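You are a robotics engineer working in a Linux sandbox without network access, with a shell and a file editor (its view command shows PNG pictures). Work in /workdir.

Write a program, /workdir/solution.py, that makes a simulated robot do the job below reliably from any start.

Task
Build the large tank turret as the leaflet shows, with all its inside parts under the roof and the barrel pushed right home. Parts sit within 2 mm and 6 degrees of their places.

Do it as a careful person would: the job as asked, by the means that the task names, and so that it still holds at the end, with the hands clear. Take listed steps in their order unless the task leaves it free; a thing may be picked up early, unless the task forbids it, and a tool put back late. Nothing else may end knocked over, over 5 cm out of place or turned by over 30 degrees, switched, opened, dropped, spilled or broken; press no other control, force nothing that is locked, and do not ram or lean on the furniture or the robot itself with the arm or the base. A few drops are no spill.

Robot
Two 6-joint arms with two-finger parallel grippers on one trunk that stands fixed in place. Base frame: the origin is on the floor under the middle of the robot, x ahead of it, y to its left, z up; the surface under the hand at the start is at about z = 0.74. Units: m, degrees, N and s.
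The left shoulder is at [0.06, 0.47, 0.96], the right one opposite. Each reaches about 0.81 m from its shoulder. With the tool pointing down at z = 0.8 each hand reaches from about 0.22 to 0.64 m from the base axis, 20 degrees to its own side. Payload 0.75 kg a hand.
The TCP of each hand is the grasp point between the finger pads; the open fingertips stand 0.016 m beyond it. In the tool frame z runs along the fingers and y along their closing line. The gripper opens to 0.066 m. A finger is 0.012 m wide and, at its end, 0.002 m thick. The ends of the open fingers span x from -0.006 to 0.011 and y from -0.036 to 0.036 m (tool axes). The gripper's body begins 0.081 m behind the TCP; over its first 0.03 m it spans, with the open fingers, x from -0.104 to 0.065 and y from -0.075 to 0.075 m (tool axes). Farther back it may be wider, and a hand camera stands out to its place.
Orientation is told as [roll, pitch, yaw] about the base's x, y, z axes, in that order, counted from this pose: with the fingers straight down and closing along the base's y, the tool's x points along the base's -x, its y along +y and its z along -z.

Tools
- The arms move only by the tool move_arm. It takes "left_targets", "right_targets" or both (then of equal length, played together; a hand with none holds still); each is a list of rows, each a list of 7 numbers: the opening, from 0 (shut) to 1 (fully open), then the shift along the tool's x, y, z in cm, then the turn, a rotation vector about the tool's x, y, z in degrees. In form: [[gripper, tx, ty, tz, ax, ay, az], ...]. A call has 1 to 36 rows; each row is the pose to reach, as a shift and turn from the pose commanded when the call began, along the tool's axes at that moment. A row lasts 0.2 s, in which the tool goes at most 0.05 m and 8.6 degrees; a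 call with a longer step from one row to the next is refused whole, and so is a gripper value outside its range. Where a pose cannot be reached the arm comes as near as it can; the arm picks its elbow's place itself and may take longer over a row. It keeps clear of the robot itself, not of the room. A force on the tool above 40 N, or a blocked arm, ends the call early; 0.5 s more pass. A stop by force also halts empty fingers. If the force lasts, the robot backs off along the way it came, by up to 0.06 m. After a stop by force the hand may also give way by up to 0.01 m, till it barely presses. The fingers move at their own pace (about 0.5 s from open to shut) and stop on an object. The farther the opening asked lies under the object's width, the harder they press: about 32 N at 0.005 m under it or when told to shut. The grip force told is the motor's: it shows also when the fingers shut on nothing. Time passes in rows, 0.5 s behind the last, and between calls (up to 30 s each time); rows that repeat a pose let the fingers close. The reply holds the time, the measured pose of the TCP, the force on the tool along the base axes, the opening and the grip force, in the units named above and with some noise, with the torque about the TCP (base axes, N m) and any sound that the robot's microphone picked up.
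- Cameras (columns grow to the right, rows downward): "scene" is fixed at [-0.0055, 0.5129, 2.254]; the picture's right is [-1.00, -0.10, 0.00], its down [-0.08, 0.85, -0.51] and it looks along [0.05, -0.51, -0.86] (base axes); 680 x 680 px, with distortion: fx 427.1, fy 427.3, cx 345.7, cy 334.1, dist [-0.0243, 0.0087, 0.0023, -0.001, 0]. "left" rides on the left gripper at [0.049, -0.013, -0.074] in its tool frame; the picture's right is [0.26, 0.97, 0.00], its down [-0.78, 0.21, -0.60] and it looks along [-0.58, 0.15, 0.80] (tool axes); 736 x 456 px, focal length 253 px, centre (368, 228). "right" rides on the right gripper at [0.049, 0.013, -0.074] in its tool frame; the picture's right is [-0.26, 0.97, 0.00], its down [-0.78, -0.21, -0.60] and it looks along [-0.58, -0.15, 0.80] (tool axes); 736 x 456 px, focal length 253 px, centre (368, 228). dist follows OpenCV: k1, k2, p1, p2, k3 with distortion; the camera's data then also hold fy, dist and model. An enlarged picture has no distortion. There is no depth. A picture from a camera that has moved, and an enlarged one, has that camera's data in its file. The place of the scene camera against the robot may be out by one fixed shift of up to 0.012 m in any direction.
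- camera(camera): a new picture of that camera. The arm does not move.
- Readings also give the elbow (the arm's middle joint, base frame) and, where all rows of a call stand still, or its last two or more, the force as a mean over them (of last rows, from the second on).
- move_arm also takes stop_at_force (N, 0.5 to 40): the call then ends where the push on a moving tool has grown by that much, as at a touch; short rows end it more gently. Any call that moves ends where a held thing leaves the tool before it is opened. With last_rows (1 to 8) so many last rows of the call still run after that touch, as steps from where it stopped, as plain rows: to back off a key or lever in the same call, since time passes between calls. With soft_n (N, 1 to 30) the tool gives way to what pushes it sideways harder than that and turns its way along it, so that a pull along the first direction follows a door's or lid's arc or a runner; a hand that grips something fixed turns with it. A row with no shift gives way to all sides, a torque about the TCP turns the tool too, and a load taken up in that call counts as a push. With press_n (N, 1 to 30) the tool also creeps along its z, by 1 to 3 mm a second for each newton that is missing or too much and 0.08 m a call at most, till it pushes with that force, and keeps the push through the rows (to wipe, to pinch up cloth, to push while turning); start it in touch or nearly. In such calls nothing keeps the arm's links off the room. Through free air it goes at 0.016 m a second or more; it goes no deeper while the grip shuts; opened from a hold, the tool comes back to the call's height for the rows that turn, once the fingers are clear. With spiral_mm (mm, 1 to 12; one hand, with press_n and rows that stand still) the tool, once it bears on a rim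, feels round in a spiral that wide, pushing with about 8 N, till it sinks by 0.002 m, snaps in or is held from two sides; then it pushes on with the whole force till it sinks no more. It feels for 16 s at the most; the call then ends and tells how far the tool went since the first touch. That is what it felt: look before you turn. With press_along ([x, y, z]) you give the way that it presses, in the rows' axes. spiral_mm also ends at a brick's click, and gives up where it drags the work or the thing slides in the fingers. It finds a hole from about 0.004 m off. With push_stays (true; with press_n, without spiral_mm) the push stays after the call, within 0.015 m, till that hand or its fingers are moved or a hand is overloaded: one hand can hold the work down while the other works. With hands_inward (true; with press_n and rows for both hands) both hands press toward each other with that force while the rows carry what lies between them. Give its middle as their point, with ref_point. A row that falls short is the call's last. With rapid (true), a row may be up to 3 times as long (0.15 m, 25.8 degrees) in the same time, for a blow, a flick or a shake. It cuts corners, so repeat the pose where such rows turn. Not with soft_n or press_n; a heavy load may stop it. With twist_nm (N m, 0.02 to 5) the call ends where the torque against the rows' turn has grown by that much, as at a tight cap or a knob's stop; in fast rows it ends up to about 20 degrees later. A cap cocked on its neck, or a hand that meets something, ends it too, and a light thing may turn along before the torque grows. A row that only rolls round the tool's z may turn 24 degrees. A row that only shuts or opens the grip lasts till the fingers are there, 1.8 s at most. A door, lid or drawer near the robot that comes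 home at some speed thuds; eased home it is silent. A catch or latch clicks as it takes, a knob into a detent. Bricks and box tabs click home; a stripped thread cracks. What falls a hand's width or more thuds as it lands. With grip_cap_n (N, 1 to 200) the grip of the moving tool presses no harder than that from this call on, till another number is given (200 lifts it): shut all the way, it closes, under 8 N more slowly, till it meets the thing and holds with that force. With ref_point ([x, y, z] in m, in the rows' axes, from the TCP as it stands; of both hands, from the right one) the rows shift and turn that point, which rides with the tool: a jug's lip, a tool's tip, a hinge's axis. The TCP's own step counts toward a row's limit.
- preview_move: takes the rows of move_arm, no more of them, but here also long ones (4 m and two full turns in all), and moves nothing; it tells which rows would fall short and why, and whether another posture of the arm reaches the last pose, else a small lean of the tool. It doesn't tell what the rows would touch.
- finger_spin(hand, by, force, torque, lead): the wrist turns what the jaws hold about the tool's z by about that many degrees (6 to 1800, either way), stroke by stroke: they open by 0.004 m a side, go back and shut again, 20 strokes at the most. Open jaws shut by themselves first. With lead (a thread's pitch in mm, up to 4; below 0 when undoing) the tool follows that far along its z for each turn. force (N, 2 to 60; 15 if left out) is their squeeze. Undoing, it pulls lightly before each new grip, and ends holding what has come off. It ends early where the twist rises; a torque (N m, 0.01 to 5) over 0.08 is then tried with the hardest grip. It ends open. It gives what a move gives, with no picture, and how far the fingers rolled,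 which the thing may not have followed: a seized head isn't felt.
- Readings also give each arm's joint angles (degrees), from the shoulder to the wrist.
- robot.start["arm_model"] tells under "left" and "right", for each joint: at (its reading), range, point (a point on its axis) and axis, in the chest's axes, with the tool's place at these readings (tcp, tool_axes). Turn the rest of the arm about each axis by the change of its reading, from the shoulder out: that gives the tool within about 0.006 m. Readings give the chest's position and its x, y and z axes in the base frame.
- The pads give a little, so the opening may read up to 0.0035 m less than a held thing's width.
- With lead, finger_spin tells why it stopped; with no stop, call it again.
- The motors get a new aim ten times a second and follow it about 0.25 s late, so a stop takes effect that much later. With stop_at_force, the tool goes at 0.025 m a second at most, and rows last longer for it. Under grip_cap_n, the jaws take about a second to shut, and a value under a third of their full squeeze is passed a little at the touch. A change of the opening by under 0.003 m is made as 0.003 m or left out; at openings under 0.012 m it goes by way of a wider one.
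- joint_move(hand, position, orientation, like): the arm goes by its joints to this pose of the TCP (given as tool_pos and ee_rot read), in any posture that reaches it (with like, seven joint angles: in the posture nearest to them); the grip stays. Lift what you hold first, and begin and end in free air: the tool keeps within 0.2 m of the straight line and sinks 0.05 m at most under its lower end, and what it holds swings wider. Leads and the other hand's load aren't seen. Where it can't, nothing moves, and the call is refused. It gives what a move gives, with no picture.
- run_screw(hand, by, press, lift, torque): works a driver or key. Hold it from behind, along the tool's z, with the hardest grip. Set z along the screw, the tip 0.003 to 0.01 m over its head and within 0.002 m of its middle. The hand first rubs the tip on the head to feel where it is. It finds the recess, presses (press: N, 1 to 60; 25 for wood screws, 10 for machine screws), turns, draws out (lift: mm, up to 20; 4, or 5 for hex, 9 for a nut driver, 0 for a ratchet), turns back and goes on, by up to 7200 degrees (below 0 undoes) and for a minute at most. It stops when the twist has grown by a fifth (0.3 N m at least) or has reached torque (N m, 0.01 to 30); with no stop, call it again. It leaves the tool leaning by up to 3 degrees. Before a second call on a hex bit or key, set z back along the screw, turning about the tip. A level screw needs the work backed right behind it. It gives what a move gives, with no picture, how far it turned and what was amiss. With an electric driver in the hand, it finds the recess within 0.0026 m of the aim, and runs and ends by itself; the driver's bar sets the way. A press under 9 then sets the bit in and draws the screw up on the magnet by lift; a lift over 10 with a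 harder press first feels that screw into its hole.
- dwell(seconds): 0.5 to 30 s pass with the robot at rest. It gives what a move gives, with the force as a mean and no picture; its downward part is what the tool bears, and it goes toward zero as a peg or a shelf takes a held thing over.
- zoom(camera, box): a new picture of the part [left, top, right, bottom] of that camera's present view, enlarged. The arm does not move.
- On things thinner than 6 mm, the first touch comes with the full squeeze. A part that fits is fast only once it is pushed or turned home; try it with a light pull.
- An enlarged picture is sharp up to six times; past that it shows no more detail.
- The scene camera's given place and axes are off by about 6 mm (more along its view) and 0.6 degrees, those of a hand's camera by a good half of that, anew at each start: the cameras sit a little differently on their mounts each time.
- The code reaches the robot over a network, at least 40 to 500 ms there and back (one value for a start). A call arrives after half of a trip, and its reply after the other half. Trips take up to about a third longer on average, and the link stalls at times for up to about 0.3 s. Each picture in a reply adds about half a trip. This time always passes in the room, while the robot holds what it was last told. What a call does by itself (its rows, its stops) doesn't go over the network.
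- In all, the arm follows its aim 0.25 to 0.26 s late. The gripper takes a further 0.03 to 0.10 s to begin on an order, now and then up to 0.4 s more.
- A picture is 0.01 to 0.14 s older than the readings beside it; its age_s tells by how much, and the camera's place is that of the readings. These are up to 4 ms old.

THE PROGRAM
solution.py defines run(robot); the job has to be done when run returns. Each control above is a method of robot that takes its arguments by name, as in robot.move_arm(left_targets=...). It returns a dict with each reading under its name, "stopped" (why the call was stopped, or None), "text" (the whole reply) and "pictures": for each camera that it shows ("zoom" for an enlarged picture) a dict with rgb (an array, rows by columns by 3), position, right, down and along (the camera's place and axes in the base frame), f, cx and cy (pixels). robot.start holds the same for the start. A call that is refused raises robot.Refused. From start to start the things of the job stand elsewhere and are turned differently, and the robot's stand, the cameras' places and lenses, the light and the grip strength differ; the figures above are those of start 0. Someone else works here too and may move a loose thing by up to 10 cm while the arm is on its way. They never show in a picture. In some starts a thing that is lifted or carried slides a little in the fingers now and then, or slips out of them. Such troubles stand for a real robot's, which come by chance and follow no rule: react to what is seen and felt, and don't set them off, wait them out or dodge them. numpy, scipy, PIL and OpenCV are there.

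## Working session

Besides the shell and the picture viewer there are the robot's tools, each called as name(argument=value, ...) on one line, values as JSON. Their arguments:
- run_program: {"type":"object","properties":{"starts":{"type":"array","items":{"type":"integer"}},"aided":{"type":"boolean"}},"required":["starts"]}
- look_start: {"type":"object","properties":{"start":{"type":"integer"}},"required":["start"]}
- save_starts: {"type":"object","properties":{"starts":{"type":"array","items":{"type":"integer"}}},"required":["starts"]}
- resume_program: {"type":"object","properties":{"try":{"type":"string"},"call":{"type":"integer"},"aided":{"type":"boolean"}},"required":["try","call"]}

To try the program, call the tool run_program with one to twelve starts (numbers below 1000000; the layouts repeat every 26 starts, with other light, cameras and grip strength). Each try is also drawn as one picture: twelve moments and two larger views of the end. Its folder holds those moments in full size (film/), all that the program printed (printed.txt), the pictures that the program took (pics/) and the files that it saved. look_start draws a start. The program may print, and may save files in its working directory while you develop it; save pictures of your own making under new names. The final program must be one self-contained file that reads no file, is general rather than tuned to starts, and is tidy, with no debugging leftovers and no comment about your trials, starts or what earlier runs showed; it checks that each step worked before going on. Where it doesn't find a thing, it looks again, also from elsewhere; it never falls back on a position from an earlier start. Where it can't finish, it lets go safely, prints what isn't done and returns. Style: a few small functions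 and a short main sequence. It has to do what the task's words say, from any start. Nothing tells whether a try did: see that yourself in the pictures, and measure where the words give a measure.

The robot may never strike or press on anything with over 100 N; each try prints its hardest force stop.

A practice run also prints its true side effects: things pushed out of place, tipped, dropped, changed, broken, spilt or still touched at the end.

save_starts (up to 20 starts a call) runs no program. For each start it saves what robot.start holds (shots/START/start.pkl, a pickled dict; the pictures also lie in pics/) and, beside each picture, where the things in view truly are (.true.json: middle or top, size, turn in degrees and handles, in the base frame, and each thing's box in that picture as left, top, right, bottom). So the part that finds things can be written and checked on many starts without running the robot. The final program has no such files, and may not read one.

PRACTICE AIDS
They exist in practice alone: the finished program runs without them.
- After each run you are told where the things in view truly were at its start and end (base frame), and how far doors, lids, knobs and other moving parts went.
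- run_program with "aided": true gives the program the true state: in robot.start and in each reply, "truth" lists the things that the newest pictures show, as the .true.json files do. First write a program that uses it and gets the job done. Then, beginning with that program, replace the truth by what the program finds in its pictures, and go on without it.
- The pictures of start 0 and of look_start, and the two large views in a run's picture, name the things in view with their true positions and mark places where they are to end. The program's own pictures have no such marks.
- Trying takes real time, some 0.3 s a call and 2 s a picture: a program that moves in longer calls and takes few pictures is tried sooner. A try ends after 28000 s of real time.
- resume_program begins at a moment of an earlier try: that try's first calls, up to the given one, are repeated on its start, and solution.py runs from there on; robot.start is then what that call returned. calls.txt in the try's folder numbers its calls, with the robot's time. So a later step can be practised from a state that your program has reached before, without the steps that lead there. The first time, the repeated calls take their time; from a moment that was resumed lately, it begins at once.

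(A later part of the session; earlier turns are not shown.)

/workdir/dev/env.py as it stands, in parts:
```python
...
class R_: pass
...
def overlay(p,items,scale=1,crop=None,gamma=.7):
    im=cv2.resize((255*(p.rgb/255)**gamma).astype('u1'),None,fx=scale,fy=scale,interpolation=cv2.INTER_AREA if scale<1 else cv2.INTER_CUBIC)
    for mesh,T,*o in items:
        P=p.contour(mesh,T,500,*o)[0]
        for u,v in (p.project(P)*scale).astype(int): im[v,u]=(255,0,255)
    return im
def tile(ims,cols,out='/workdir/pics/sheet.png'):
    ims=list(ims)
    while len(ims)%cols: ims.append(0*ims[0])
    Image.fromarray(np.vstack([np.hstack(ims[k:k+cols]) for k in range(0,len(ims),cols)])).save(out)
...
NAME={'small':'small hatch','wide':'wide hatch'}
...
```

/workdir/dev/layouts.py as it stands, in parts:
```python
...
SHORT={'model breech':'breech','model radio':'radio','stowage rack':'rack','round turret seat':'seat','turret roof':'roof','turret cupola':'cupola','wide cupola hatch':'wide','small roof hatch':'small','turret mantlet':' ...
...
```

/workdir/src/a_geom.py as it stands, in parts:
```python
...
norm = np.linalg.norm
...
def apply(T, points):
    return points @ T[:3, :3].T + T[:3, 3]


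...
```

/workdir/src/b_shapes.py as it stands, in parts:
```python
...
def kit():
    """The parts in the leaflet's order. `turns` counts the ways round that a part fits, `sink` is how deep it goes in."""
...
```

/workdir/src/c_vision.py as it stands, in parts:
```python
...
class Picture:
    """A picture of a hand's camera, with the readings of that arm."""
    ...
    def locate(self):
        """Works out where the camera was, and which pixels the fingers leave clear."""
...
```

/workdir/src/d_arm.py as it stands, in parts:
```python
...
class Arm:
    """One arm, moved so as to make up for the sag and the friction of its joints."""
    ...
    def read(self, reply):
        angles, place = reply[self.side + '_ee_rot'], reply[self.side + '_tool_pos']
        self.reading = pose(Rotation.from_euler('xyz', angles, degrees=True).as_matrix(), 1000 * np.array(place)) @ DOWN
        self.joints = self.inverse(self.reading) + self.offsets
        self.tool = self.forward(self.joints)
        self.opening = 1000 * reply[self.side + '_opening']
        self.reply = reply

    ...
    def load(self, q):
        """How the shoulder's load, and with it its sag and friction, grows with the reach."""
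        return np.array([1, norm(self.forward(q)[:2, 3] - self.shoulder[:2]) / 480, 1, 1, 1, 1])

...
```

```bash
cd /workdir && cat src/e_scene.py src/f_bench.py dev/logger.py dev/x_search.py dev/env.py dev/mk.sh dev/mock.py
```

```text
# ---------------------------------------------------------------- finding the parts

CELL = 2
PLAN = lattice(600, CELL).reshape(601, 601, 3)[160:450]  # points of the board's plane, in the board's frame
RESTING, LEANING = np.array([.4, .4, 30, 30, 30, .4]), np.array([10, 10, 30, 30, 30, 4])


def cells(points):
    """Rows and columns of the plan under points in the board's frame."""
    return np.clip(np.round((points[..., :2] - PLAN[0, 0, :2]) / CELL).astype(int), 0, np.array(PLAN.shape[:2]) - 1)


def stamp(mesh, T, size):
    """The outline of a mesh from above, as a square picture round its middle."""
    image = np.zeros((2 * size + 1,) * 2, 'u1')
    corners = apply(T, mesh.corners) - apply(T, mesh.middle)
    return cv2.fillConvexPoly(image, cv2.convexHull(np.round(corners[:, 1::-1] / CELL + size).astype('i4')), 1)


class Scene:
    """The board and what is known of the parts."""

    def __init__(self, board, parts):
        self.board, self.parts = board, parts

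    def floor(self, points):
        inside = (np.abs(apply(inv(self.board), points)[..., :2]) < BOARD_HALF).all(-1)
        return self.board[2, 3] - np.where(inside, 0, BOARD_TOP - TABLE)

    def grounded(self, part, T):
        """The pose raised or lowered till the part touches the board or the table."""
        corners = apply(T, part.mesh.corners)
        return shift(z=(self.floor(corners) - corners[:, 2]).max()) @ T

    def lying(self, part, spot, attitude):
        return self.grounded(part, shift(*spot[:2]) @ attitude @ shift(*-part.mesh.middle))

    def slope(self, spot, reach):
        """The axis about which a thing would tip off the board's edge here, or None if the edge is out of reach."""
        place = apply(inv(self.board), spot)[:2]
        beyond = np.abs(place) - BOARD_HALF
        if abs(beyond.max()) < reach:
            return np.cross(Z, self.board[:3, beyond.argmax()] * np.sign(place[beyond.argmax()]))

    def likeliest(self, part, pictures, tried):
        """The spot and heading at which a part's colours and outline best stand out, and by how much."""
        points = apply(self.board, PLAN + [0, 0, 12])
        shown, weight = 0, 1e-3
        for picture in pictures:
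            colours, uv = picture.colours(1), picture.project(points)
            maps = np.dstack([np.max([likeness(colours, paint) for paint in paints], 0) for paints in (part.colours, [WOOD, BLUE])])
            for x0, x1, y0, y1, z in FITTINGS:
                picture.cover(box(x0, x1, y0, y1, 0, z, WOOD, self.board)[0].reshape(-1, 3), 0, maps, (0, 1))
            for other in self.known():
                picture.cover(apply(other.pose, other.mesh.corners), 3, maps, (0, 1))
            steep = (sample(picture.clear, uv) * unit(picture.camera[:3, 3] - points)[..., 2] ** 6)[..., None]
            shown, weight = shown + steep * sample(maps, uv), weight + steep
        own, ground = np.moveaxis(shown / weight, 2, 0).astype('f4')
        size, best = int(part.mesh.radius / CELL) + 8, []
        own *= cv2.morphologyEx(ground, cv2.MORPH_CLOSE, np.ones((size + 20,) * 2))  # leaves out mats, leaflet and floor
        allowed = np.min([norm(points[..., :2] - spot[:2], axis=-1) for spot in tried + [np.zeros(2)]], 0) > 20
        for heading in np.arange(0, 180, 500 / part.mesh.radius):
            inner = stamp(part.mesh, turn(Z, heading) @ part.rests[0], size)
            outer = cv2.dilate(inner, np.ones((13, 13))) - cv2.dilate(inner, np.ones((5, 5)))
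            scores = cv2.filter2D(own, -1, inner / inner.sum() - outer / outer.sum()) * allowed
            best.append((scores.max(), heading, scores.argmax()))
        score, heading, cell = max(best)
        return points.reshape(-1, 3)[cell], heading, score

    def known(self):
        return [part for part in self.parts if part.pose is not None]

    def refit(self, part, T, pictures, reaches=(5, 2.5, 1.5)):
        """Fits a loose part to pictures, standing as it can on the board, on the table or on the edge between them."""
        others = [(p.mesh, p.pose) for p in self.near(T, part)]
        on_edge = np.ptp(self.floor(apply(T, part.mesh.corners))) > 0
        for stage in (reaches[:2], reaches[1:]):
            T, score = fit(part.mesh, self.grounded(part, T), pictures, LEANING if on_edge else RESTING, stage, others, 300)
        return T, score

    def near(self, T, part):
        middle = apply(T, part.mesh.middle)
        return [p for p in self.known() if p is not part
                and norm(apply(p.pose, p.mesh.middle) - middle) < p.mesh.radius + part.mesh.radius + 20]

    def identify(self, part, pictures, spot, heading):
        """The pose near a spot in which a part fits the pictures best, and its score. The first picture is the close one."""
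        axis, found = self.slope(spot, part.mesh.radius), []
        large = part.mesh.radius > 60
        tips = [np.eye(4)] + ([] if axis is None or large else [turn(axis, 15), turn(axis, 30)])
        for rest, tip in itertools.product(part.rests, tips):
            headings = np.arange(0, 360 / (part.turns if abs(rest[2, 2]) > .999 else 1), 15)
            for a in heading + np.r_[-6:7:2, 174:187:2] if large else headings:
                T = self.lying(part, spot, tip @ turn(Z, a) @ rest)
                found.append(slide(part.mesh, T, pictures[0], lattice(16 + part.mesh.radius / 8, 2), 1.5))
        found.sort(key=lambda pair: -pair[1])
        return max((self.refit(part, T, pictures) for T, _ in found[:6]), key=lambda pair: pair[1])


# ---------------------------------------------------------------- the work

# Poses of the left hand (mirrored for the right) that show the table: x, y, z, heading, lean, roll. The first is the parking pose.
SURVEY = [(260, 380, 970, 0, 0, 0), (400, 340, 970, 0, 12, 0), (480, 300, 970, -10, 26, 0), (460, 100, 970, 0, 25, 0),
          (290, 110, 970, -10, 0, 0), (400, 130, 900, -90, 5, -15), (400, 260, 900, 70, 0, 15)]
SEARCH_ORDER = ['roof', 'shell', 'barrel', 'cupola', 'wide hatch', 'mantlet', 'small hatch', 'rack', 'radio', 'breech', 'seat']


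def survey_poses(arm):
    return [hand(x, y * arm.sign, z, heading * arm.sign, lean, roll * arm.sign) for x, y, z, heading, lean, roll in SURVEY]


class Bench:
    """Both arms at work in the scene."""

    def __init__(self, robot):
        self.arms, self.parts = [Arm(robot, side) for side in ('left', 'right')], kit()
        self.busy = self.scene = None

    def use(self, arm):
        """Parks the arm that was last at work, unless it is this one."""
        if self.busy not in (arm, None):
            self.busy.travel(survey_poses(self.busy)[0])
        self.busy = arm
        return arm

    def survey(self, count=len(SURVEY)):
        pictures = []
        for arm in self.arms:
            for T in survey_poses(arm)[:count]:
                self.use(arm).travel(T)
                pictures.append(arm.look())
        return pictures

    def begin(self):
        for arm in self.arms:
            arm.jump(survey_poses(arm)[0])
        pictures = self.survey()
        self.scene = Scene(calibrate(self.arms, pictures), self.parts)
        self.search(pictures)

    def close_look(self, point, size):
        arm = self.use(min(self.arms, key=lambda a: norm(point - a.shoulder) - 30 * (a is self.busy)))
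        arm.travel(arm.viewpoint(point))
        return arm.look(point, size)

    def search(self, pictures):
        """Finds the parts whose place is not known: picks likely spots in the pictures and looks at each from near."""
        for part in sorted(self.parts, key=lambda p: SEARCH_ORDER.index(p.name)):
            tried = []
            while part.pose is None and len(tried) < 4:
                spot, heading, _ = self.scene.likeliest(part, pictures, tried)
                views = [self.close_look(spot, part.mesh.radius + 25)] + pictures
                rivals = [p for p in self.parts if p.pose is None and p.colours == part.colours and abs(p.mesh.radius - part.mesh.radius) < 15]
                (T, score), best = max(((self.scene.identify(p, views, spot, heading), p) for p in rivals), key=lambda found: found[0][1])
                note('search', part=part.name, spot=spot, heading=heading, best=best.name, T=T, score=score)
                if score > .2:
                    best.pose = T
                else:
                    tried.append(spot)


import pickle, time
np.set_printoptions(legacy='1.25', suppress=True, precision=1, linewidth=200)
LOG = []


def note(what, **k):
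    LOG.append((what, copy.deepcopy(k)))


class Spy:
    "passes calls on, and keeps pictures, readings and truth"
    def __init__(s, robot): s.robot, s.start, s.Refused, s.calls = robot, robot.start, robot.Refused, 0
    def __getattr__(s, name):
        def call(**k):
            r = getattr(s.robot, name)(**k); s.calls += 1
            if 'truth' in r and r.get('pictures'): LOG.append(('truth', r['truth']))
            return r
        return call


_init = Picture.__init__
def _logged(self, arm, data):
    _init(self, arm, data); self.index = sum(e[0] == 'picture' for e in LOG)
    d = dict(data); d['rgb'] = cv2.imencode('.png', data['rgb'])[1]
    LOG.append(('picture', dict(side=arm.side, data=d, reply={k: v for k, v in arm.reply.items() if k not in ('pictures', 'truth', 'arm_model')}, call=getattr(arm.robot, 'calls', 0))))
Picture.__init__ = _logged


def save(bench, robot):
    cal = bench.scene and (bench.scene.board, [(a.offsets, a.mount, a.balance, a.told_mount) for a in bench.arms])
    pickle.dump(dict(start=robot.start, log=LOG, cal=cal), open('log.pkl', 'wb'))


def run(robot):
    bench = Bench(Spy(robot))
    try:
        bench.begin()
    finally:
        save(bench, robot)
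    print([p.name for p in bench.parts if p.pose is None], round(time.process_time()))
import sys,os,pickle,glob,time,json; sys.path.insert(0,'/workdir/dev')
for f in sorted(glob.glob('/workdir/src/*.py')): exec(compile(open(f).read(),f,'exec'))
from PIL import Image
from layouts import SHORT
np.set_printoptions(suppress=True,precision=2,linewidth=200)
class R_: pass
def load_survey(f):
    L=pickle.load(open(f,'rb')); r=R_(); r.start=L['start']; arms=[Arm(r,s) for s in ('left','right')]; pics=[]; T={}
    for s,reply,v in L['views']:
        a=arms[s=='right']; a.read(reply); pics.append(Picture(a,v['pictures'][s]))
        t=v['truth']
        for x in t['things'] if isinstance(t,dict) else t: T[SHORT.get(x['name'],x['name']),tuple(x['centre'])]=x
    return arms,pics,[(k[0],x) for k,x in T.items()]
def plan_view(p,B,xr=(260,-220),yr=(500,-500),res=1,z=0):
    P=np.stack([*np.meshgrid(np.arange(xr[0],xr[1],-res),np.arange(yr[0],yr[1],-res),indexing='ij')],-1); P=apply(B,np.dstack([P,0*P[...,0]+z]))
    uv=p.project(P); return sample(p.rgb,uv), sample(p.clear,uv)*unit(p.camera[:3,3]-P)[...,2]
def overlay(p,items,scale=1,crop=None,gamma=.7):
    im=cv2.resize((255*(p.rgb/255)**gamma).astype('u1'),None,fx=scale,fy=scale,interpolation=cv2.INTER_AREA if scale<1 else cv2.INTER_CUBIC)
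    for mesh,T,*o in items:
        P=p.contour(mesh,T,500,*o)[0]
        for u,v in (p.project(P)*scale).astype(int): im[v,u]=(255,0,255)
    return im
def tile(ims,cols,out='/workdir/pics/sheet.png'):
    ims=list(ims)
    while len(ims)%cols: ims.append(0*ims[0])
    Image.fromarray(np.vstack([np.hstack(ims[k:k+cols]) for k in range(0,len(ims),cols)])).save(out)
def calibrated(f):
    arms,pics,T=load_survey(f); B,cal=pickle.load(open('/workdir/dev/cal.pkl','rb'))[f]
    for a,c in zip(arms,cal): a.offsets,a.mount,a.balance=c
    for p in pics: p.locate()
    return arms,pics,T,B
NAME={'small':'small hatch','wide':'wide hatch'}
def truth_pose(part,x):
    "pose from the truth, for upright parts"
    R=turn(Z,x['yaw'])@(part.rests[0] if part.name=='barrel' or (part.name=='mantlet' and x['tilt']>8) else np.eye(4))
    return shift(*np.array(x['centre'])*1000)@R@shift(*-part.mesh.middle)
#!/bin/bash
# usage: mk.sh file... : concatenates into solution.py
cd /workdir; cat "$@" > solution.py; python3 -c "import ast;ast.parse(open('solution.py').read())" && wc -l solution.py
"kinematic stand-in for the robot, to catch plain errors before a real try"
import pickle, numpy as np, sys
from scipy.spatial.transform import Rotation as Rot
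class Mock:
    Refused=RuntimeError
    def __init__(s,n=3):
        s.start=pickle.load(open(f'/workdir/shots/{n}/start.pkl','rb')); s.r=dict(s.start); s.n=0
    def move_arm(s,**k):
        s.n+=1; s.r=dict(s.r)
        for side in ('left','right'):
            rows=k.get(side+'_targets')
            if not rows: continue
            a=np.array([[0]*7]+rows); assert len(rows)<=36
            assert np.linalg.norm(np.diff(a[:,1:4],axis=0),axis=1).max()<=5
            R=Rot.from_rotvec(a[:,4:],degrees=True); assert np.degrees((R[:-1].inv()*R[1:]).magnitude()).max()<=8.6
            D=np.diag([-1.,1,-1]); R0=Rot.from_euler('xyz',s.r[side+'_ee_rot'],degrees=True).as_matrix()@D
            s.r[side+'_tool_pos']=list(s.r[side+'_tool_pos']+R0@a[-1,1:4]/100)
            s.r[side+'_ee_rot']=list(Rot.from_matrix(R0@R[-1].as_matrix()@D).as_euler('xyz',degrees=True)); s.r[side+'_opening']=.066*a[-1,0]
        return s.r
    def joint_move(s,hand,position,orientation,like=None):
        s.r=dict(s.r); s.r[hand+'_tool_pos']=position; s.r[hand+'_ee_rot']=orientation; return s.r
    def camera(s,camera): return s.start
    def zoom(s,camera,box): return dict(s.start,pictures={'zoom':s.start['pictures'][camera]})
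    def dwell(s,seconds): return s.r
if __name__=='__main__':
    import runpy,os; os.makedirs('/tmp/mock',exist_ok=True); os.chdir('/tmp/mock')
    runpy.run_path('/workdir/solution.py')['run'](Mock())
```

```bash
cd /workdir && ls start0/pics runs/016_start5 && cat dev/layouts.py && python3 -c "
import json
print(json.dumps(json.load(open('shots/0/pics/000_scene.true.json')))[:3000])"; ls shots/0 shots/0/pics; ls pics
```

```text
runs/016_start5:
calls.txt
film
film.png
log.pkl
pics
printed.txt
solution.py

start0/pics:
000_left.json
000_left.png
000_right.json
000_right.png
000_scene.json
000_scene.png
import json, numpy as np
SHORT={'model breech':'breech','model radio':'radio','stowage rack':'rack','round turret seat':'seat','turret roof':'roof','turret cupola':'cupola','wide cupola hatch':'wide','small roof hatch':'small','turret mantlet':'mantlet','model barrel':'barrel','turret project board':'board','large turret shell':'shell'}
def things(n):
    t=json.load(open(f'/workdir/shots/{n}/pics/000_scene.true.json'))['things']
    return [(SHORT.get(x['name'],x['name']),x) for x in t]
if __name__=='__main__':
    import cv2
    W=np.full((5*300,6*520//2*2//2*1+0,3),255,'u1')
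    W=np.full((7*230,4*400,3),255,'u1')
    for n in range(26):
        ox,oy=n%4*400,n//4*230
        def px(x,y): return int(ox+200-(y*1000-30)*.36), int(oy+225-(x*1000-220)*.36)
        for k,t in [a for a in things(n) if 'size' in a[1]]:
            c,s=np.array(t['centre'][:2]),np.array(t['size'][:2])/2; a=np.radians(t['yaw']); R=np.array([[np.cos(a),-np.sin(a)],[np.sin(a),np.cos(a)]])
            P=np.array([px(*(c+R@(s*d))) for d in [(1,1),(1,-1),(-1,-1),(-1,1)]])
            col=(200,120,0) if k=='board' else (0,0,255) if t['tilt']>5 and k!='mantlet' else (0,0,0)
            cv2.polylines(W,[P],True,col,1)
            if k!='board': cv2.putText(W,k[:3]+('%d'%t['tilt'] if t['tilt']>5 else ''),px(*c),0,.33,(0,120,0))
        for sy in (1,-1): cv2.circle(W[oy:oy+230,ox:ox+400],tuple(np.subtract(px(.06,.47*sy),(ox,oy)).tolist()),int(590*.36),(200,200,200))
        cv2.putText(W,str(n),(ox+3,oy+14),0,.5,(0,0,0))
    cv2.imwrite('/workdir/pics/layouts.png',W)
{"time_s": 0.0, "things": [{"name": "model breech", "centre": [0.431, 0.294, 0.766], "size": [0.072, 0.024, 0.037], "yaw": 38.0, "tilt": 0, "foot_top_z": [0.748, 0.785], "box": [216, 486, 239, 504]}, {"name": "model radio", "centre": [0.469, 0.157, 0.761], "size": [0.03, 0.016, 0.027], "yaw": -105.0, "tilt": 0, "foot_top_z": [0.748, 0.775], "box": [222, 449, 232, 459]}, {"name": "stowage rack", "centre": [0.399, -0.046, 0.763], "size": [0.026, 0.056, 0.03], "yaw": 83.0, "tilt": 0, "foot_top_z": [0.748, 0.778], "box": [261, 398, 267, 404]}, {"name": "round turret seat", "centre": [0.592, -0.178, 0.761], "size": [0.022, 0.022, 0.026], "yaw": -22.0, "tilt": 0, "foot_top_z": [0.748, 0.774], "box": [214, 363, 220, 369]}, {"name": "round turret seat", "centre": [0.443, 0.225, 0.761], "size": [0.022, 0.022, 0.026], "yaw":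 -149.0, "tilt": 0, "foot_top_z": [0.748, 0.774], "box": [226, 470, 233, 478]}, {"name": "turret roof", "centre": [0.642, 0.264, 0.76], "size": [0.175, 0.123, 0.024], "yaw": -13.0, "tilt": 0, "foot_top_z": [0.748, 0.771], "box": [145, 461, 196, 500]}, {"name": "turret cupola", "centre": [0.568, -0.307, 0.759], "size": [0.046, 0.046, 0.022], "yaw": 61.0, "tilt": 0, "foot_top_z": [0.748, 0.77], "box": [225, 332, 237, 344]}, {"name": "wide cupola hatch", "centre": [0.489, -0.314, 0.758], "size": [0.042, 0.042, 0.021], "yaw": -170.0, "tilt": 0, "foot_top_z": [0.748, 0.769], "box": [245, 335, 255, 344]}, {"name": "small roof hatch", "centre": [0.6, -0.226, 0.757], "size": [0.034, 0.034, 0.019], "yaw": -170.0, "tilt": 0, "foot_top_z": [0.748, 0.767], "box": [214, 353, 223, 360]}, {"name": "turret mantlet", "centre": [0.529, -0.147, 0.763], "size": [0.032, 0.04, 0.038], "yaw": -112.0, "tilt": 16, "foot_top_z": [0.74, 0.786], "box": [224, 369, 235, 382]}, {"name": "model barrel", "centre": [0.423, -0.213, 0.764], "size": [0.237, 0.013, 0.013], "yaw": -90.0, "tilt": 0, "foot_top_z": [0.758, 0.771], "box": [255, 344, 265, 385]}, {"name": "turret project board", "centre": [0.535, -0.05, 0.752], "size": [0.8, 0.3, 0.025], "yaw": -90.0, "tilt": 0, "foot_top_z": [0.74, 0.765], "box": [152, 310, 281, 516]}, {"name": "large turret shell", "centre": [0.59, -0.001, 0.773], "size": [0.196, 0.134, 0.05], "yaw": -90.0, "tilt": 0, "foot_top_z": [0.748, 0.798], "box": [185, 381, 225, 435]}]}
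shots/0:
pics
start.pkl

shots/0/pics:
000_left.json
000_left.png
000_left.true.json
000_right.json
000_right.png
000_right.true.json
000_scene.json
000_scene.png
000_scene.true.json
layouts.png
plot.png
rect.png
sheet.png
sheet2.png
```

View /workdir/start0/pics/000_scene.png

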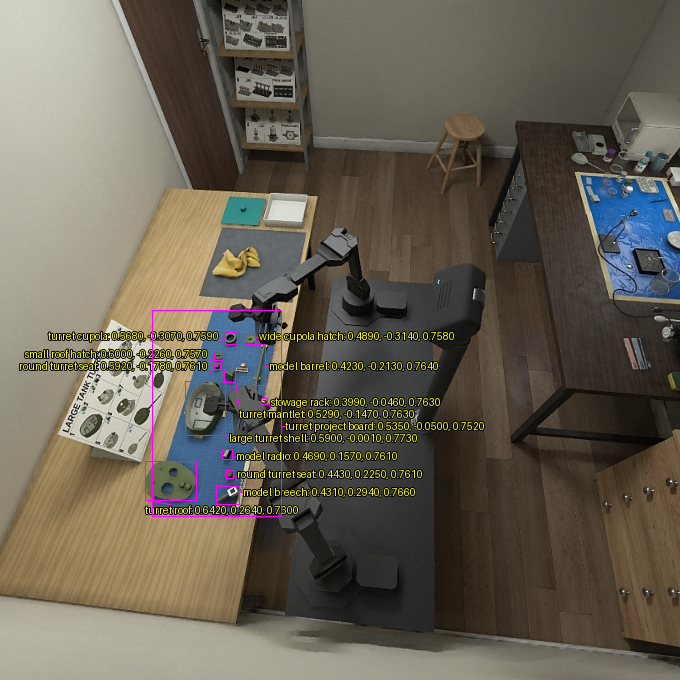

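```bash
cd /workdir && sed -i "s/^SEARCH_ORDER = .*/SEARCH_ORDER = ['roof', 'shell', 'barrel', 'cupola', 'wide hatch', 'mantlet', 'small hatch', 'breech', 'seat', 'rack', 'radio']/" src/f_bench.py && dev/mk.sh src/*.py dev/logger.py dev/x_search.py && ls pics
```

```text
848 solution.py
layouts.png
plot.png
rect.png
sheet.png
sheet2.png
```

run_program(starts=[0,5,6,22], aided=true)

```text
start 0: the program ran to its end; ended at 175 s after 62 calls; force stops 0; side effects: none; picture: runs/017_start0/film.png
truly, at the start (base frame, m): model breech middle [0.431, 0.294, 0.766], turned 38.0 degrees; model radio middle [0.469, 0.157, 0.761], turned -105.0 degrees; stowage rack middle [0.399, -0.046, 0.763], turned 83.0 degrees; round turret seat middle [0.592, -0.178, 0.761], turned -22.0 degrees; round turret seat middle [0.443, 0.225, 0.761], turned -149.0 degrees; turret roof middle [0.642, 0.264, 0.76], turned -13.0 degrees; turret cupola middle [0.568, -0.307, 0.759], turned 61.0 degrees; wide cupola hatch middle [0.489, -0.314, 0.758], turned -170.0 degrees; small roof hatch middle [0.6, -0.226, 0.757], turned -170.0 degrees; turret mantlet middle [0.529, -0.147, 0.763], turned -112.0 degrees; model barrel middle [0.423, -0.213, 0.764], turned -90.0 degrees; turret project board middle [0.535, -0.05, 0.752], turned -90.0 degrees; large turret shell middle [0.59, -0.001, 0.773], turned -90.0 degrees
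truly, at the end (base frame, m): model breech middle [0.431, 0.294, 0.766], turned 38.0 degrees; model radio middle [0.469, 0.157, 0.761], turned -105.0 degrees; stowage rack middle [0.399, -0.046, 0.763], turned 83.0 degrees; round turret seat middle [0.592, -0.178, 0.761], turned -22.0 degrees; round turret seat middle [0.443, 0.225, 0.761], turned -149.0 degrees; turret roof middle [0.642, 0.264, 0.76], turned -13.0 degrees; turret cupola middle [0.568, -0.307, 0.759], turned 61.0 degrees; wide cupola hatch middle [0.489, -0.314, 0.758], turned -170.0 degrees; small roof hatch middle [0.6, -0.226, 0.757], turned -170.0 degrees; turret mantlet middle [0.529, -0.147, 0.763], turned -112.0 degrees; model barrel middle [0.423, -0.213, 0.764], turned -90.0 degrees; large turret shell middle [0.59, -0.001, 0.773], turned -90.0 degrees; turret project board middle [0.535, -0.05, 0.752], turned -90.0 degrees; turret leaflet middle [0.866, 0.0, 0.873], turned -91.0 degrees
[] 23

start 5: the program ran to its end; ended at 185 s after 62 calls; force stops 0; side effects: none; picture: runs/017_start5/film.png
truly, at the start (base frame, m): model breech middle [0.352, 0.376, 0.766], turned -109.0 degrees; model radio middle [0.445, 0.271, 0.761], turned 24.0 degrees; stowage rack middle [0.304, 0.187, 0.753], turned 8.0 degrees; round turret seat middle [0.427, 0.499, 0.756], turned 106.0 degrees; round turret seat middle [0.387, 0.098, 0.761], turned 105.0 degrees; turret roof middle [0.554, 0.422, 0.76], turned -118.0 degrees; turret cupola middle [0.51, -0.317, 0.759], turned 172.0 degrees; wide cupola hatch middle [0.527, -0.213, 0.758], turned -158.0 degrees; small roof hatch middle [0.325, -0.229, 0.754], turned 31.0 degrees; turret mantlet middle [0.556, -0.052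, 0.763], turned 121.0 degrees; model barrel middle [0.403, -0.143, 0.754], turned -171.0 degrees; large turret shell middle [0.54, 0.099, 0.773], turned -90.0 degrees; turret project board middle [0.485, 0.05, 0.752], turned -90.0 degrees
truly, at the end (base frame, m): model breech middle [0.352, 0.376, 0.766], turned -109.0 degrees; model radio middle [0.445, 0.271, 0.761], turned 24.0 degrees; stowage rack middle [0.304, 0.187, 0.753], turned 8.0 degrees; round turret seat middle [0.427, 0.499, 0.756], turned 106.0 degrees; turret roof middle [0.554, 0.422, 0.76], turned -118.0 degrees; turret cupola middle [0.51, -0.317, 0.759], turned 172.0 degrees; wide cupola hatch middle [0.527, -0.213, 0.758], turned -158.0 degrees; small roof hatch middle [0.325, -0.229, 0.754], turned 31.0 degrees; turret mantlet middle [0.556, -0.052, 0.763], turned 121.0 degrees; model barrel middle [0.403, -0.143, 0.754], turned -171.0 degrees; large turret shell middle [0.54, 0.099, 0.773], turned -90.0 degrees; turret project board middle [0.485, 0.05, 0.752], turned -90.0 degrees; turret leaflet middle [0.819, 0.063, 0.873], turned -80.0 degrees
[] 27

start 6: the program ran to its end; ended at 213 s after 67 calls; force stops 0; side effects: none; picture: runs/017_start6/film.png
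truly, at the start (base frame, m): model breech middle [0.463, 0.39, 0.766], turned -153.0 degrees; model radio middle [0.436, 0.443, 0.761], turned 178.0 degrees; stowage rack middle [0.67, 0.255, 0.763], turned -68.0 degrees; round turret seat middle [0.369, 0.036, 0.75], turned -74.0 degrees; turret roof middle [0.624, 0.406, 0.76], turned 67.0 degrees; turret cupola middle [0.562, -0.205, 0.759], turned 86.0 degrees; wide cupola hatch middle [0.546, -0.343, 0.758], turned -151.0 degrees; small roof hatch middle [0.448, -0.32, 0.757], turned 149.0 degrees; turret mantlet middle [0.495, -0.041, 0.763], turned -25.0 degrees; model barrel middle [0.423, -0.113, 0.764], turned -90.0 degrees; turret project board middle [0.535, 0.05, 0.752], turned -90.0 degrees; large turret shell middle [0.59, 0.099, 0.773], turned -90.0 degrees
truly, at the end (base frame, m): model breech middle [0.463, 0.39, 0.766], turned -153.0 degrees; model radio middle [0.436, 0.443, 0.761], turned 178.0 degrees; round turret seat middle [0.609, 0.251, 0.761], turned 153.0 degrees; turret roof middle [0.624, 0.406, 0.76], turned 67.0 degrees; turret cupola middle [0.562, -0.205, 0.759], turned 86.0 degrees; wide cupola hatch middle [0.546, -0.343, 0.758], turned -151.0 degrees; small roof hatch middle [0.448, -0.32, 0.757], turned 149.0 degrees; turret mantlet middle [0.495, -0.041, 0.763], turned -25.0 degrees; model barrel middle [0.423, -0.113, 0.764], turned -90.0 degrees; turret leaflet middle [0.845, 0.003, 0.873], turned -96.0 degrees; turret project board middle [0.535, 0.05, 0.752], turned -90.0 degrees; large turret shell middle [0.59, 0.099, 0.773], turned -90.0 degrees; duster middle [0.631, -0.612, 0.756], its own corners [[0.573, -0.676, 0.741], [0.533, -0.604, 0.743], [0.718, -0.593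, 0.741], [0.697, -0.681, 0.741]], 27% lying open
['radio'] 28

start 22: the program ran to its end; ended at 195 s after 62 calls; force stops 0; side effects: none; picture: runs/017_start22/film.png
truly, at the start (base frame, m): model breech middle [0.686, 0.232, 0.751], turned 69.0 degrees; model radio middle [0.336, 0.296, 0.761], turned -9.0 degrees; stowage rack middle [0.448, 0.146, 0.763], turned -131.0 degrees; round turret seat middle [0.448, -0.109, 0.761], turned -89.0 degrees; round turret seat middle [0.325, 0.12, 0.753], turned -165.0 degrees; turret roof middle [0.478, 0.329, 0.76], turned 52.0 degrees; turret cupola middle [0.519, -0.362, 0.759], turned 48.0 degrees; wide cupola hatch middle [0.491, -0.272, 0.758], turned -167.0 degrees; small roof hatch middle [0.581, -0.166, 0.757], turned 13.0 degrees; turret mantlet middle [0.499, -0.174, 0.763], turned 37.0 degrees; model barrel middle [0.396, -0.161, 0.754], turned -92.0 degrees; turret project board middle [0.485, -0.05, 0.752], turned -90.0 degrees; large turret shell middle [0.54, -0.001, 0.773], turned -90.0 degrees
truly, at the end (base frame, m): model breech middle [0.686, 0.232, 0.751], turned 69.0 degrees; model radio middle [0.336, 0.296, 0.761], turned -9.0 degrees; turret roof middle [0.478, 0.329, 0.76], turned 52.0 degrees; turret cupola middle [0.519, -0.362, 0.759], turned 48.0 degrees; wide cupola hatch middle [0.491, -0.272, 0.758], turned -167.0 degrees; small roof hatch middle [0.581, -0.166, 0.757], turned 13.0 degrees; turret mantlet middle [0.499, -0.174, 0.763], turned 37.0 degrees; model barrel middle [0.396, -0.161, 0.754], turned -92.0 degrees; large turret shell middle [0.54, -0.001, 0.773], turned -90.0 degrees; turret project board middle [0.485, -0.05, 0.752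], turned -90.0 degrees
[] 24
```

```bash
cd /workdir && cat >> dev/env.py <<'EOF'
def load_log(f):
    "arms, pictures, notes, truths of a logged run"
    L=pickle.load(open(f if f.endswith('.pkl') else f+'/log.pkl','rb')); r=R_(); r.start=L['start']; arms=[Arm(r,s) for s in ('left','right')]
    B=None
    if L['cal']:
        B=L['cal'][0]
        for a,c in zip(arms,L['cal'][1]): a.offsets,a.mount,a.balance,a.told_mount=c
    pics=[]; notes=[]; truth=None
    for what,k in L['log']:
        if what=='picture':
            a=arms[k['side']=='right']; a.read(k['reply']); d=dict(k['data']); d['rgb']=cv2.imdecode(d['rgb'],1); p=Picture(a,d); p.truth=truth; p.call=k['call']; pics.append(p)
            if 'mount' in k and len(pics)>14: a.offsets,a.mount=k['offsets'],k['mount']; p.locate()
        elif what=='truth': truth=[(NAME.get(SHORT.get(x['name']),SHORT.get(x['name'],x['name'])),x) for x in (k['things'] if isinstance(k,dict) else k)]
        else: notes.append((what,k,len(pics)-1))
    return arms,pics,notes,B
def all_truth(pics):
    T={}
    for p in pics:
        for n,x in p.truth or []:
            if 'centre' in x: T[n,tuple(x['centre'])]=x
    return [(k[0],x) for k,x in T.items()]
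EOF
cat > dev/t_search.py <<'EOF'
from env import *
K={p.name:p for p in kit()}
for f in sys.argv[1:]:
    arms,pics,notes,B=load_log(f); T=all_truth(pics[:14]); ims=[]
    off=B[:3,3]-1000*np.array([x for n,x in T if n=='board'][0]['centre']); off[2]=0
    print(f,off)
    for what,k,i in notes:
        if what!='search': continue
        part=K[k['best']]; c=apply(k['T'],part.mesh.middle)-off
        n,x=min([(n,x) for n,x in T if n in K],key=lambda t:norm(1000*np.array(t[1]['centre'])[:2]-c[:2]))
        tilt=np.degrees(np.arccos(k['T'][2,2])); yaw=np.degrees(np.arctan2(k['T'][1,0],k['T'][0,0]))
        print(f"  {k['part']:12s}->{k['best']:12s} {k['score']:.2f} true {n:12s} d {c-1000*np.array(x['centre'])} tilt {tilt:.0f}/{x['tilt']} yaw {yaw:.0f}/{x['yaw']}")
        ims.append(cv2.resize(overlay(pics[i],[(part.mesh,k['T'])]),(490,304),interpolation=cv2.INTER_AREA))
    tile(ims,4)
EOF
cd dev && python3 t_search.py ../runs/017_start{0,22,6,5}
```

```text
../runs/017_start0 [ 5.86 -2.87  0.  ]
  roof        ->roof         0.38 true roof         d [1.02 1.21 0.13] tilt 0/0 yaw -13/-13.0
  shell       ->shell        0.39 true shell        d [ 0.67  0.88 -0.43] tilt 0/0 yaw -90/-90.0
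  barrel      ->barrel       0.41 true barrel       d [ 0.32 -1.29 -7.76] tilt 89/0 yaw -96/-90.0
  cupola      ->wide hatch   0.60 true wide hatch   d [-1.4  -0.11  0.25] tilt 0/0 yaw -0/-170.0
  cupola      ->cupola       0.46 true cupola       d [-1.58 -0.8  -0.26] tilt 0/0 yaw 17/61.0
  mantlet     ->mantlet      0.42 true mantlet      d [-0.62 -0.96  0.17] tilt 164/16 yaw -112/-112.0
  small hatch ->small hatch  0.52 true small hatch  d [-1.12 -0.98  0.25] tilt 0/0 yaw -171/-170.0
  breech      ->breech       0.57 true breech       d [1.27 1.81 0.55] tilt 0/0 yaw 38/38.0
  seat        ->seat         0.53 true seat         d [ 0.67  1.52 -0.33] tilt 0/0 yaw 3/-149.0
  seat        ->seat         0.37 true seat         d [-0.97 -0.86 -0.27] tilt 0/0 yaw 9/-22.0
  rack        ->rack         0.38 true rack         d [-0.46  0.57 -0.69] tilt 0/0 yaw 83/83.0
  radio       ->radio        0.42 true radio        d [0.75 1.39 0.19] tilt 0/0 yaw 75/-105.0
../runs/017_start22 [3.79 1.55 0.  ]
  roof        ->roof         0.30 true roof         d [-2.09  2.82 -0.06] tilt 0/0 yaw 53/52.0
  shell       ->shell        0.29 true shell        d [ 4.21  0.97 -0.46] tilt 0/0 yaw -90/-90.0
  barrel      ->barrel       0.77 true barrel       d [-0.17  0.81 -0.83] tilt 91/1 yaw 82/-92.0
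  cupola      ->mantlet      0.67 true mantlet      d [ 0.83  0.25 -1.13] tilt 164/16 yaw 37/37.0
  cupola      ->wide hatch   0.57 true wide hatch   d [-0.22 -0.16 -0.26] tilt 0/0 yaw 0/-167.0
  cupola      ->cupola       0.44 true cupola       d [-0.23 -0.29 -0.6 ] tilt 0/0 yaw 31/48.0
  small hatch ->small hatch  0.53 true small hatch  d [ 0.93  0.24 -0.64] tilt 0/0 yaw -168/13.0
  breech      ->breech       0.28 true breech       d [3.99 2.89 0.21] tilt 90/90 yaw 71/69.0
  seat        ->seat         0.49 true seat         d [ 0.13  0.52 -0.94] tilt 0/0 yaw -2/-89.0
  seat        ->seat         0.41 true seat         d [ 0.66  1.55 -0.32] tilt 1/0 yaw -1/-165.0
  rack        ->rack         0.22 true rack         d [ 1.56  2.64 -3.33] tilt 90/0 yaw 134/-131.0
  radio       ->radio        0.33 true radio        d [ 0.75  1.53 -2.06] tilt 9/0 yaw 171/-9.0
../runs/017_start6 [ 0.07 -2.67  0.  ]
  roof        ->roof         0.45 true roof         d [2.45 0.85 1.03] tilt 0/0 yaw 67/67.0
  shell       ->shell        0.42 true shell        d [0.31 0.67 0.21] tilt 1/0 yaw -90/-90.0
  barrel      ->barrel       0.53 true barrel       d [-0.87 -0.4  -5.83] tilt 88/0 yaw -96/-90.0
  cupola      ->mantlet      0.67 true mantlet      d [-0.49 -0.38  0.34] tilt 164/16 yaw -26/-25.0
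  cupola      ->cupola       0.46 true cupola       d [-1.85 -0.4   0.67] tilt 0/0 yaw 26/86.0
  wide hatch  ->wide hatch   0.50 true wide hatch   d [-3.15 -0.37  1.08] tilt 1/0 yaw -4/-151.0
  small hatch ->small hatch  0.58 true small hatch  d [-2.98  0.34  0.68] tilt 0/0 yaw 149/149.0
  breech      ->breech       0.59 true breech       d [1.73 1.58 1.14] tilt 0/0 yaw -153/-153.0
  seat        ->seat         0.46 true seat         d [0.83 0.48 0.56] tilt 0/0 yaw 0/153.0
  seat        ->seat         0.26 true radio        d [ 2.6   1.48 -0.18] tilt 81/0 yaw 104/178.0
  rack        ->rack         0.38 true rack         d [1.01 0.18 0.75] tilt 1/0 yaw 111/-68.0
  radio       ->radio        0.08 true seat         d [-0.13  1.88  9.88] tilt 170/79 yaw -178/-74.0
  radio       ->radio        0.18 true wide hatch   d [ 164.58 -185.04   -4.11] tilt 180/0 yaw 174/-151.0
  radio       ->radio        0.03 true cupola       d [301.81   6.73 -10.82] tilt 90/0 yaw -6/86.0
  radio       ->radio        0.04 true cupola       d [139.29  54.8   -3.88] tilt 90/0 yaw 174/86.0
../runs/017_start5 [ 0.76 -3.63  0.  ]
  roof        ->roof         0.44 true roof         d [-0.53  1.65 -0.72] tilt 0/0 yaw -118/-118.0
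  shell       ->shell        0.43 true shell        d [-0.04  1.04 -0.84] tilt 0/0 yaw -90/-90.0
  barrel      ->barrel       0.73 true barrel       d [-0.53  0.16 -0.9 ] tilt 91/1 yaw 68/-171.0
  cupola      ->wide hatch   0.47 true wide hatch   d [-0.79 -0.47  0.45] tilt 0/0 yaw -1/-158.0
  cupola      ->cupola       0.44 true cupola       d [-1.06 -0.58 -1.07] tilt 0/0 yaw 48/172.0
  mantlet     ->mantlet      0.53 true mantlet      d [ 0.05  0.67 -1.13] tilt 16/16 yaw 120/121.0
  small hatch ->small hatch  0.46 true small hatch  d [-0.5   0.6  -0.58] tilt 25/25 yaw 30/31.0
  breech      ->breech       0.50 true breech       d [0.53 1.05 0.02] tilt 0/0 yaw -109/-109.0
  seat        ->seat         0.52 true seat         d [ 0.3   0.73 -0.94] tilt 0/0 yaw -0/105.0
  seat        ->seat         0.16 true radio        d [ 1.43 -0.49 -3.83] tilt 79/0 yaw -156/24.0
  seat        ->seat         0.22 true seat         d [-1.04  0.8  -4.15] tilt 0/138 yaw 17/106.0
  rack        ->rack         0.36 true rack         d [-0.07  0.92 -0.4 ] tilt 90/90 yaw 133/8.0
  radio       ->radio        0.58 true radio        d [ 0.19  1.13 -0.1 ] tilt 0/0 yaw 24/24.0
```

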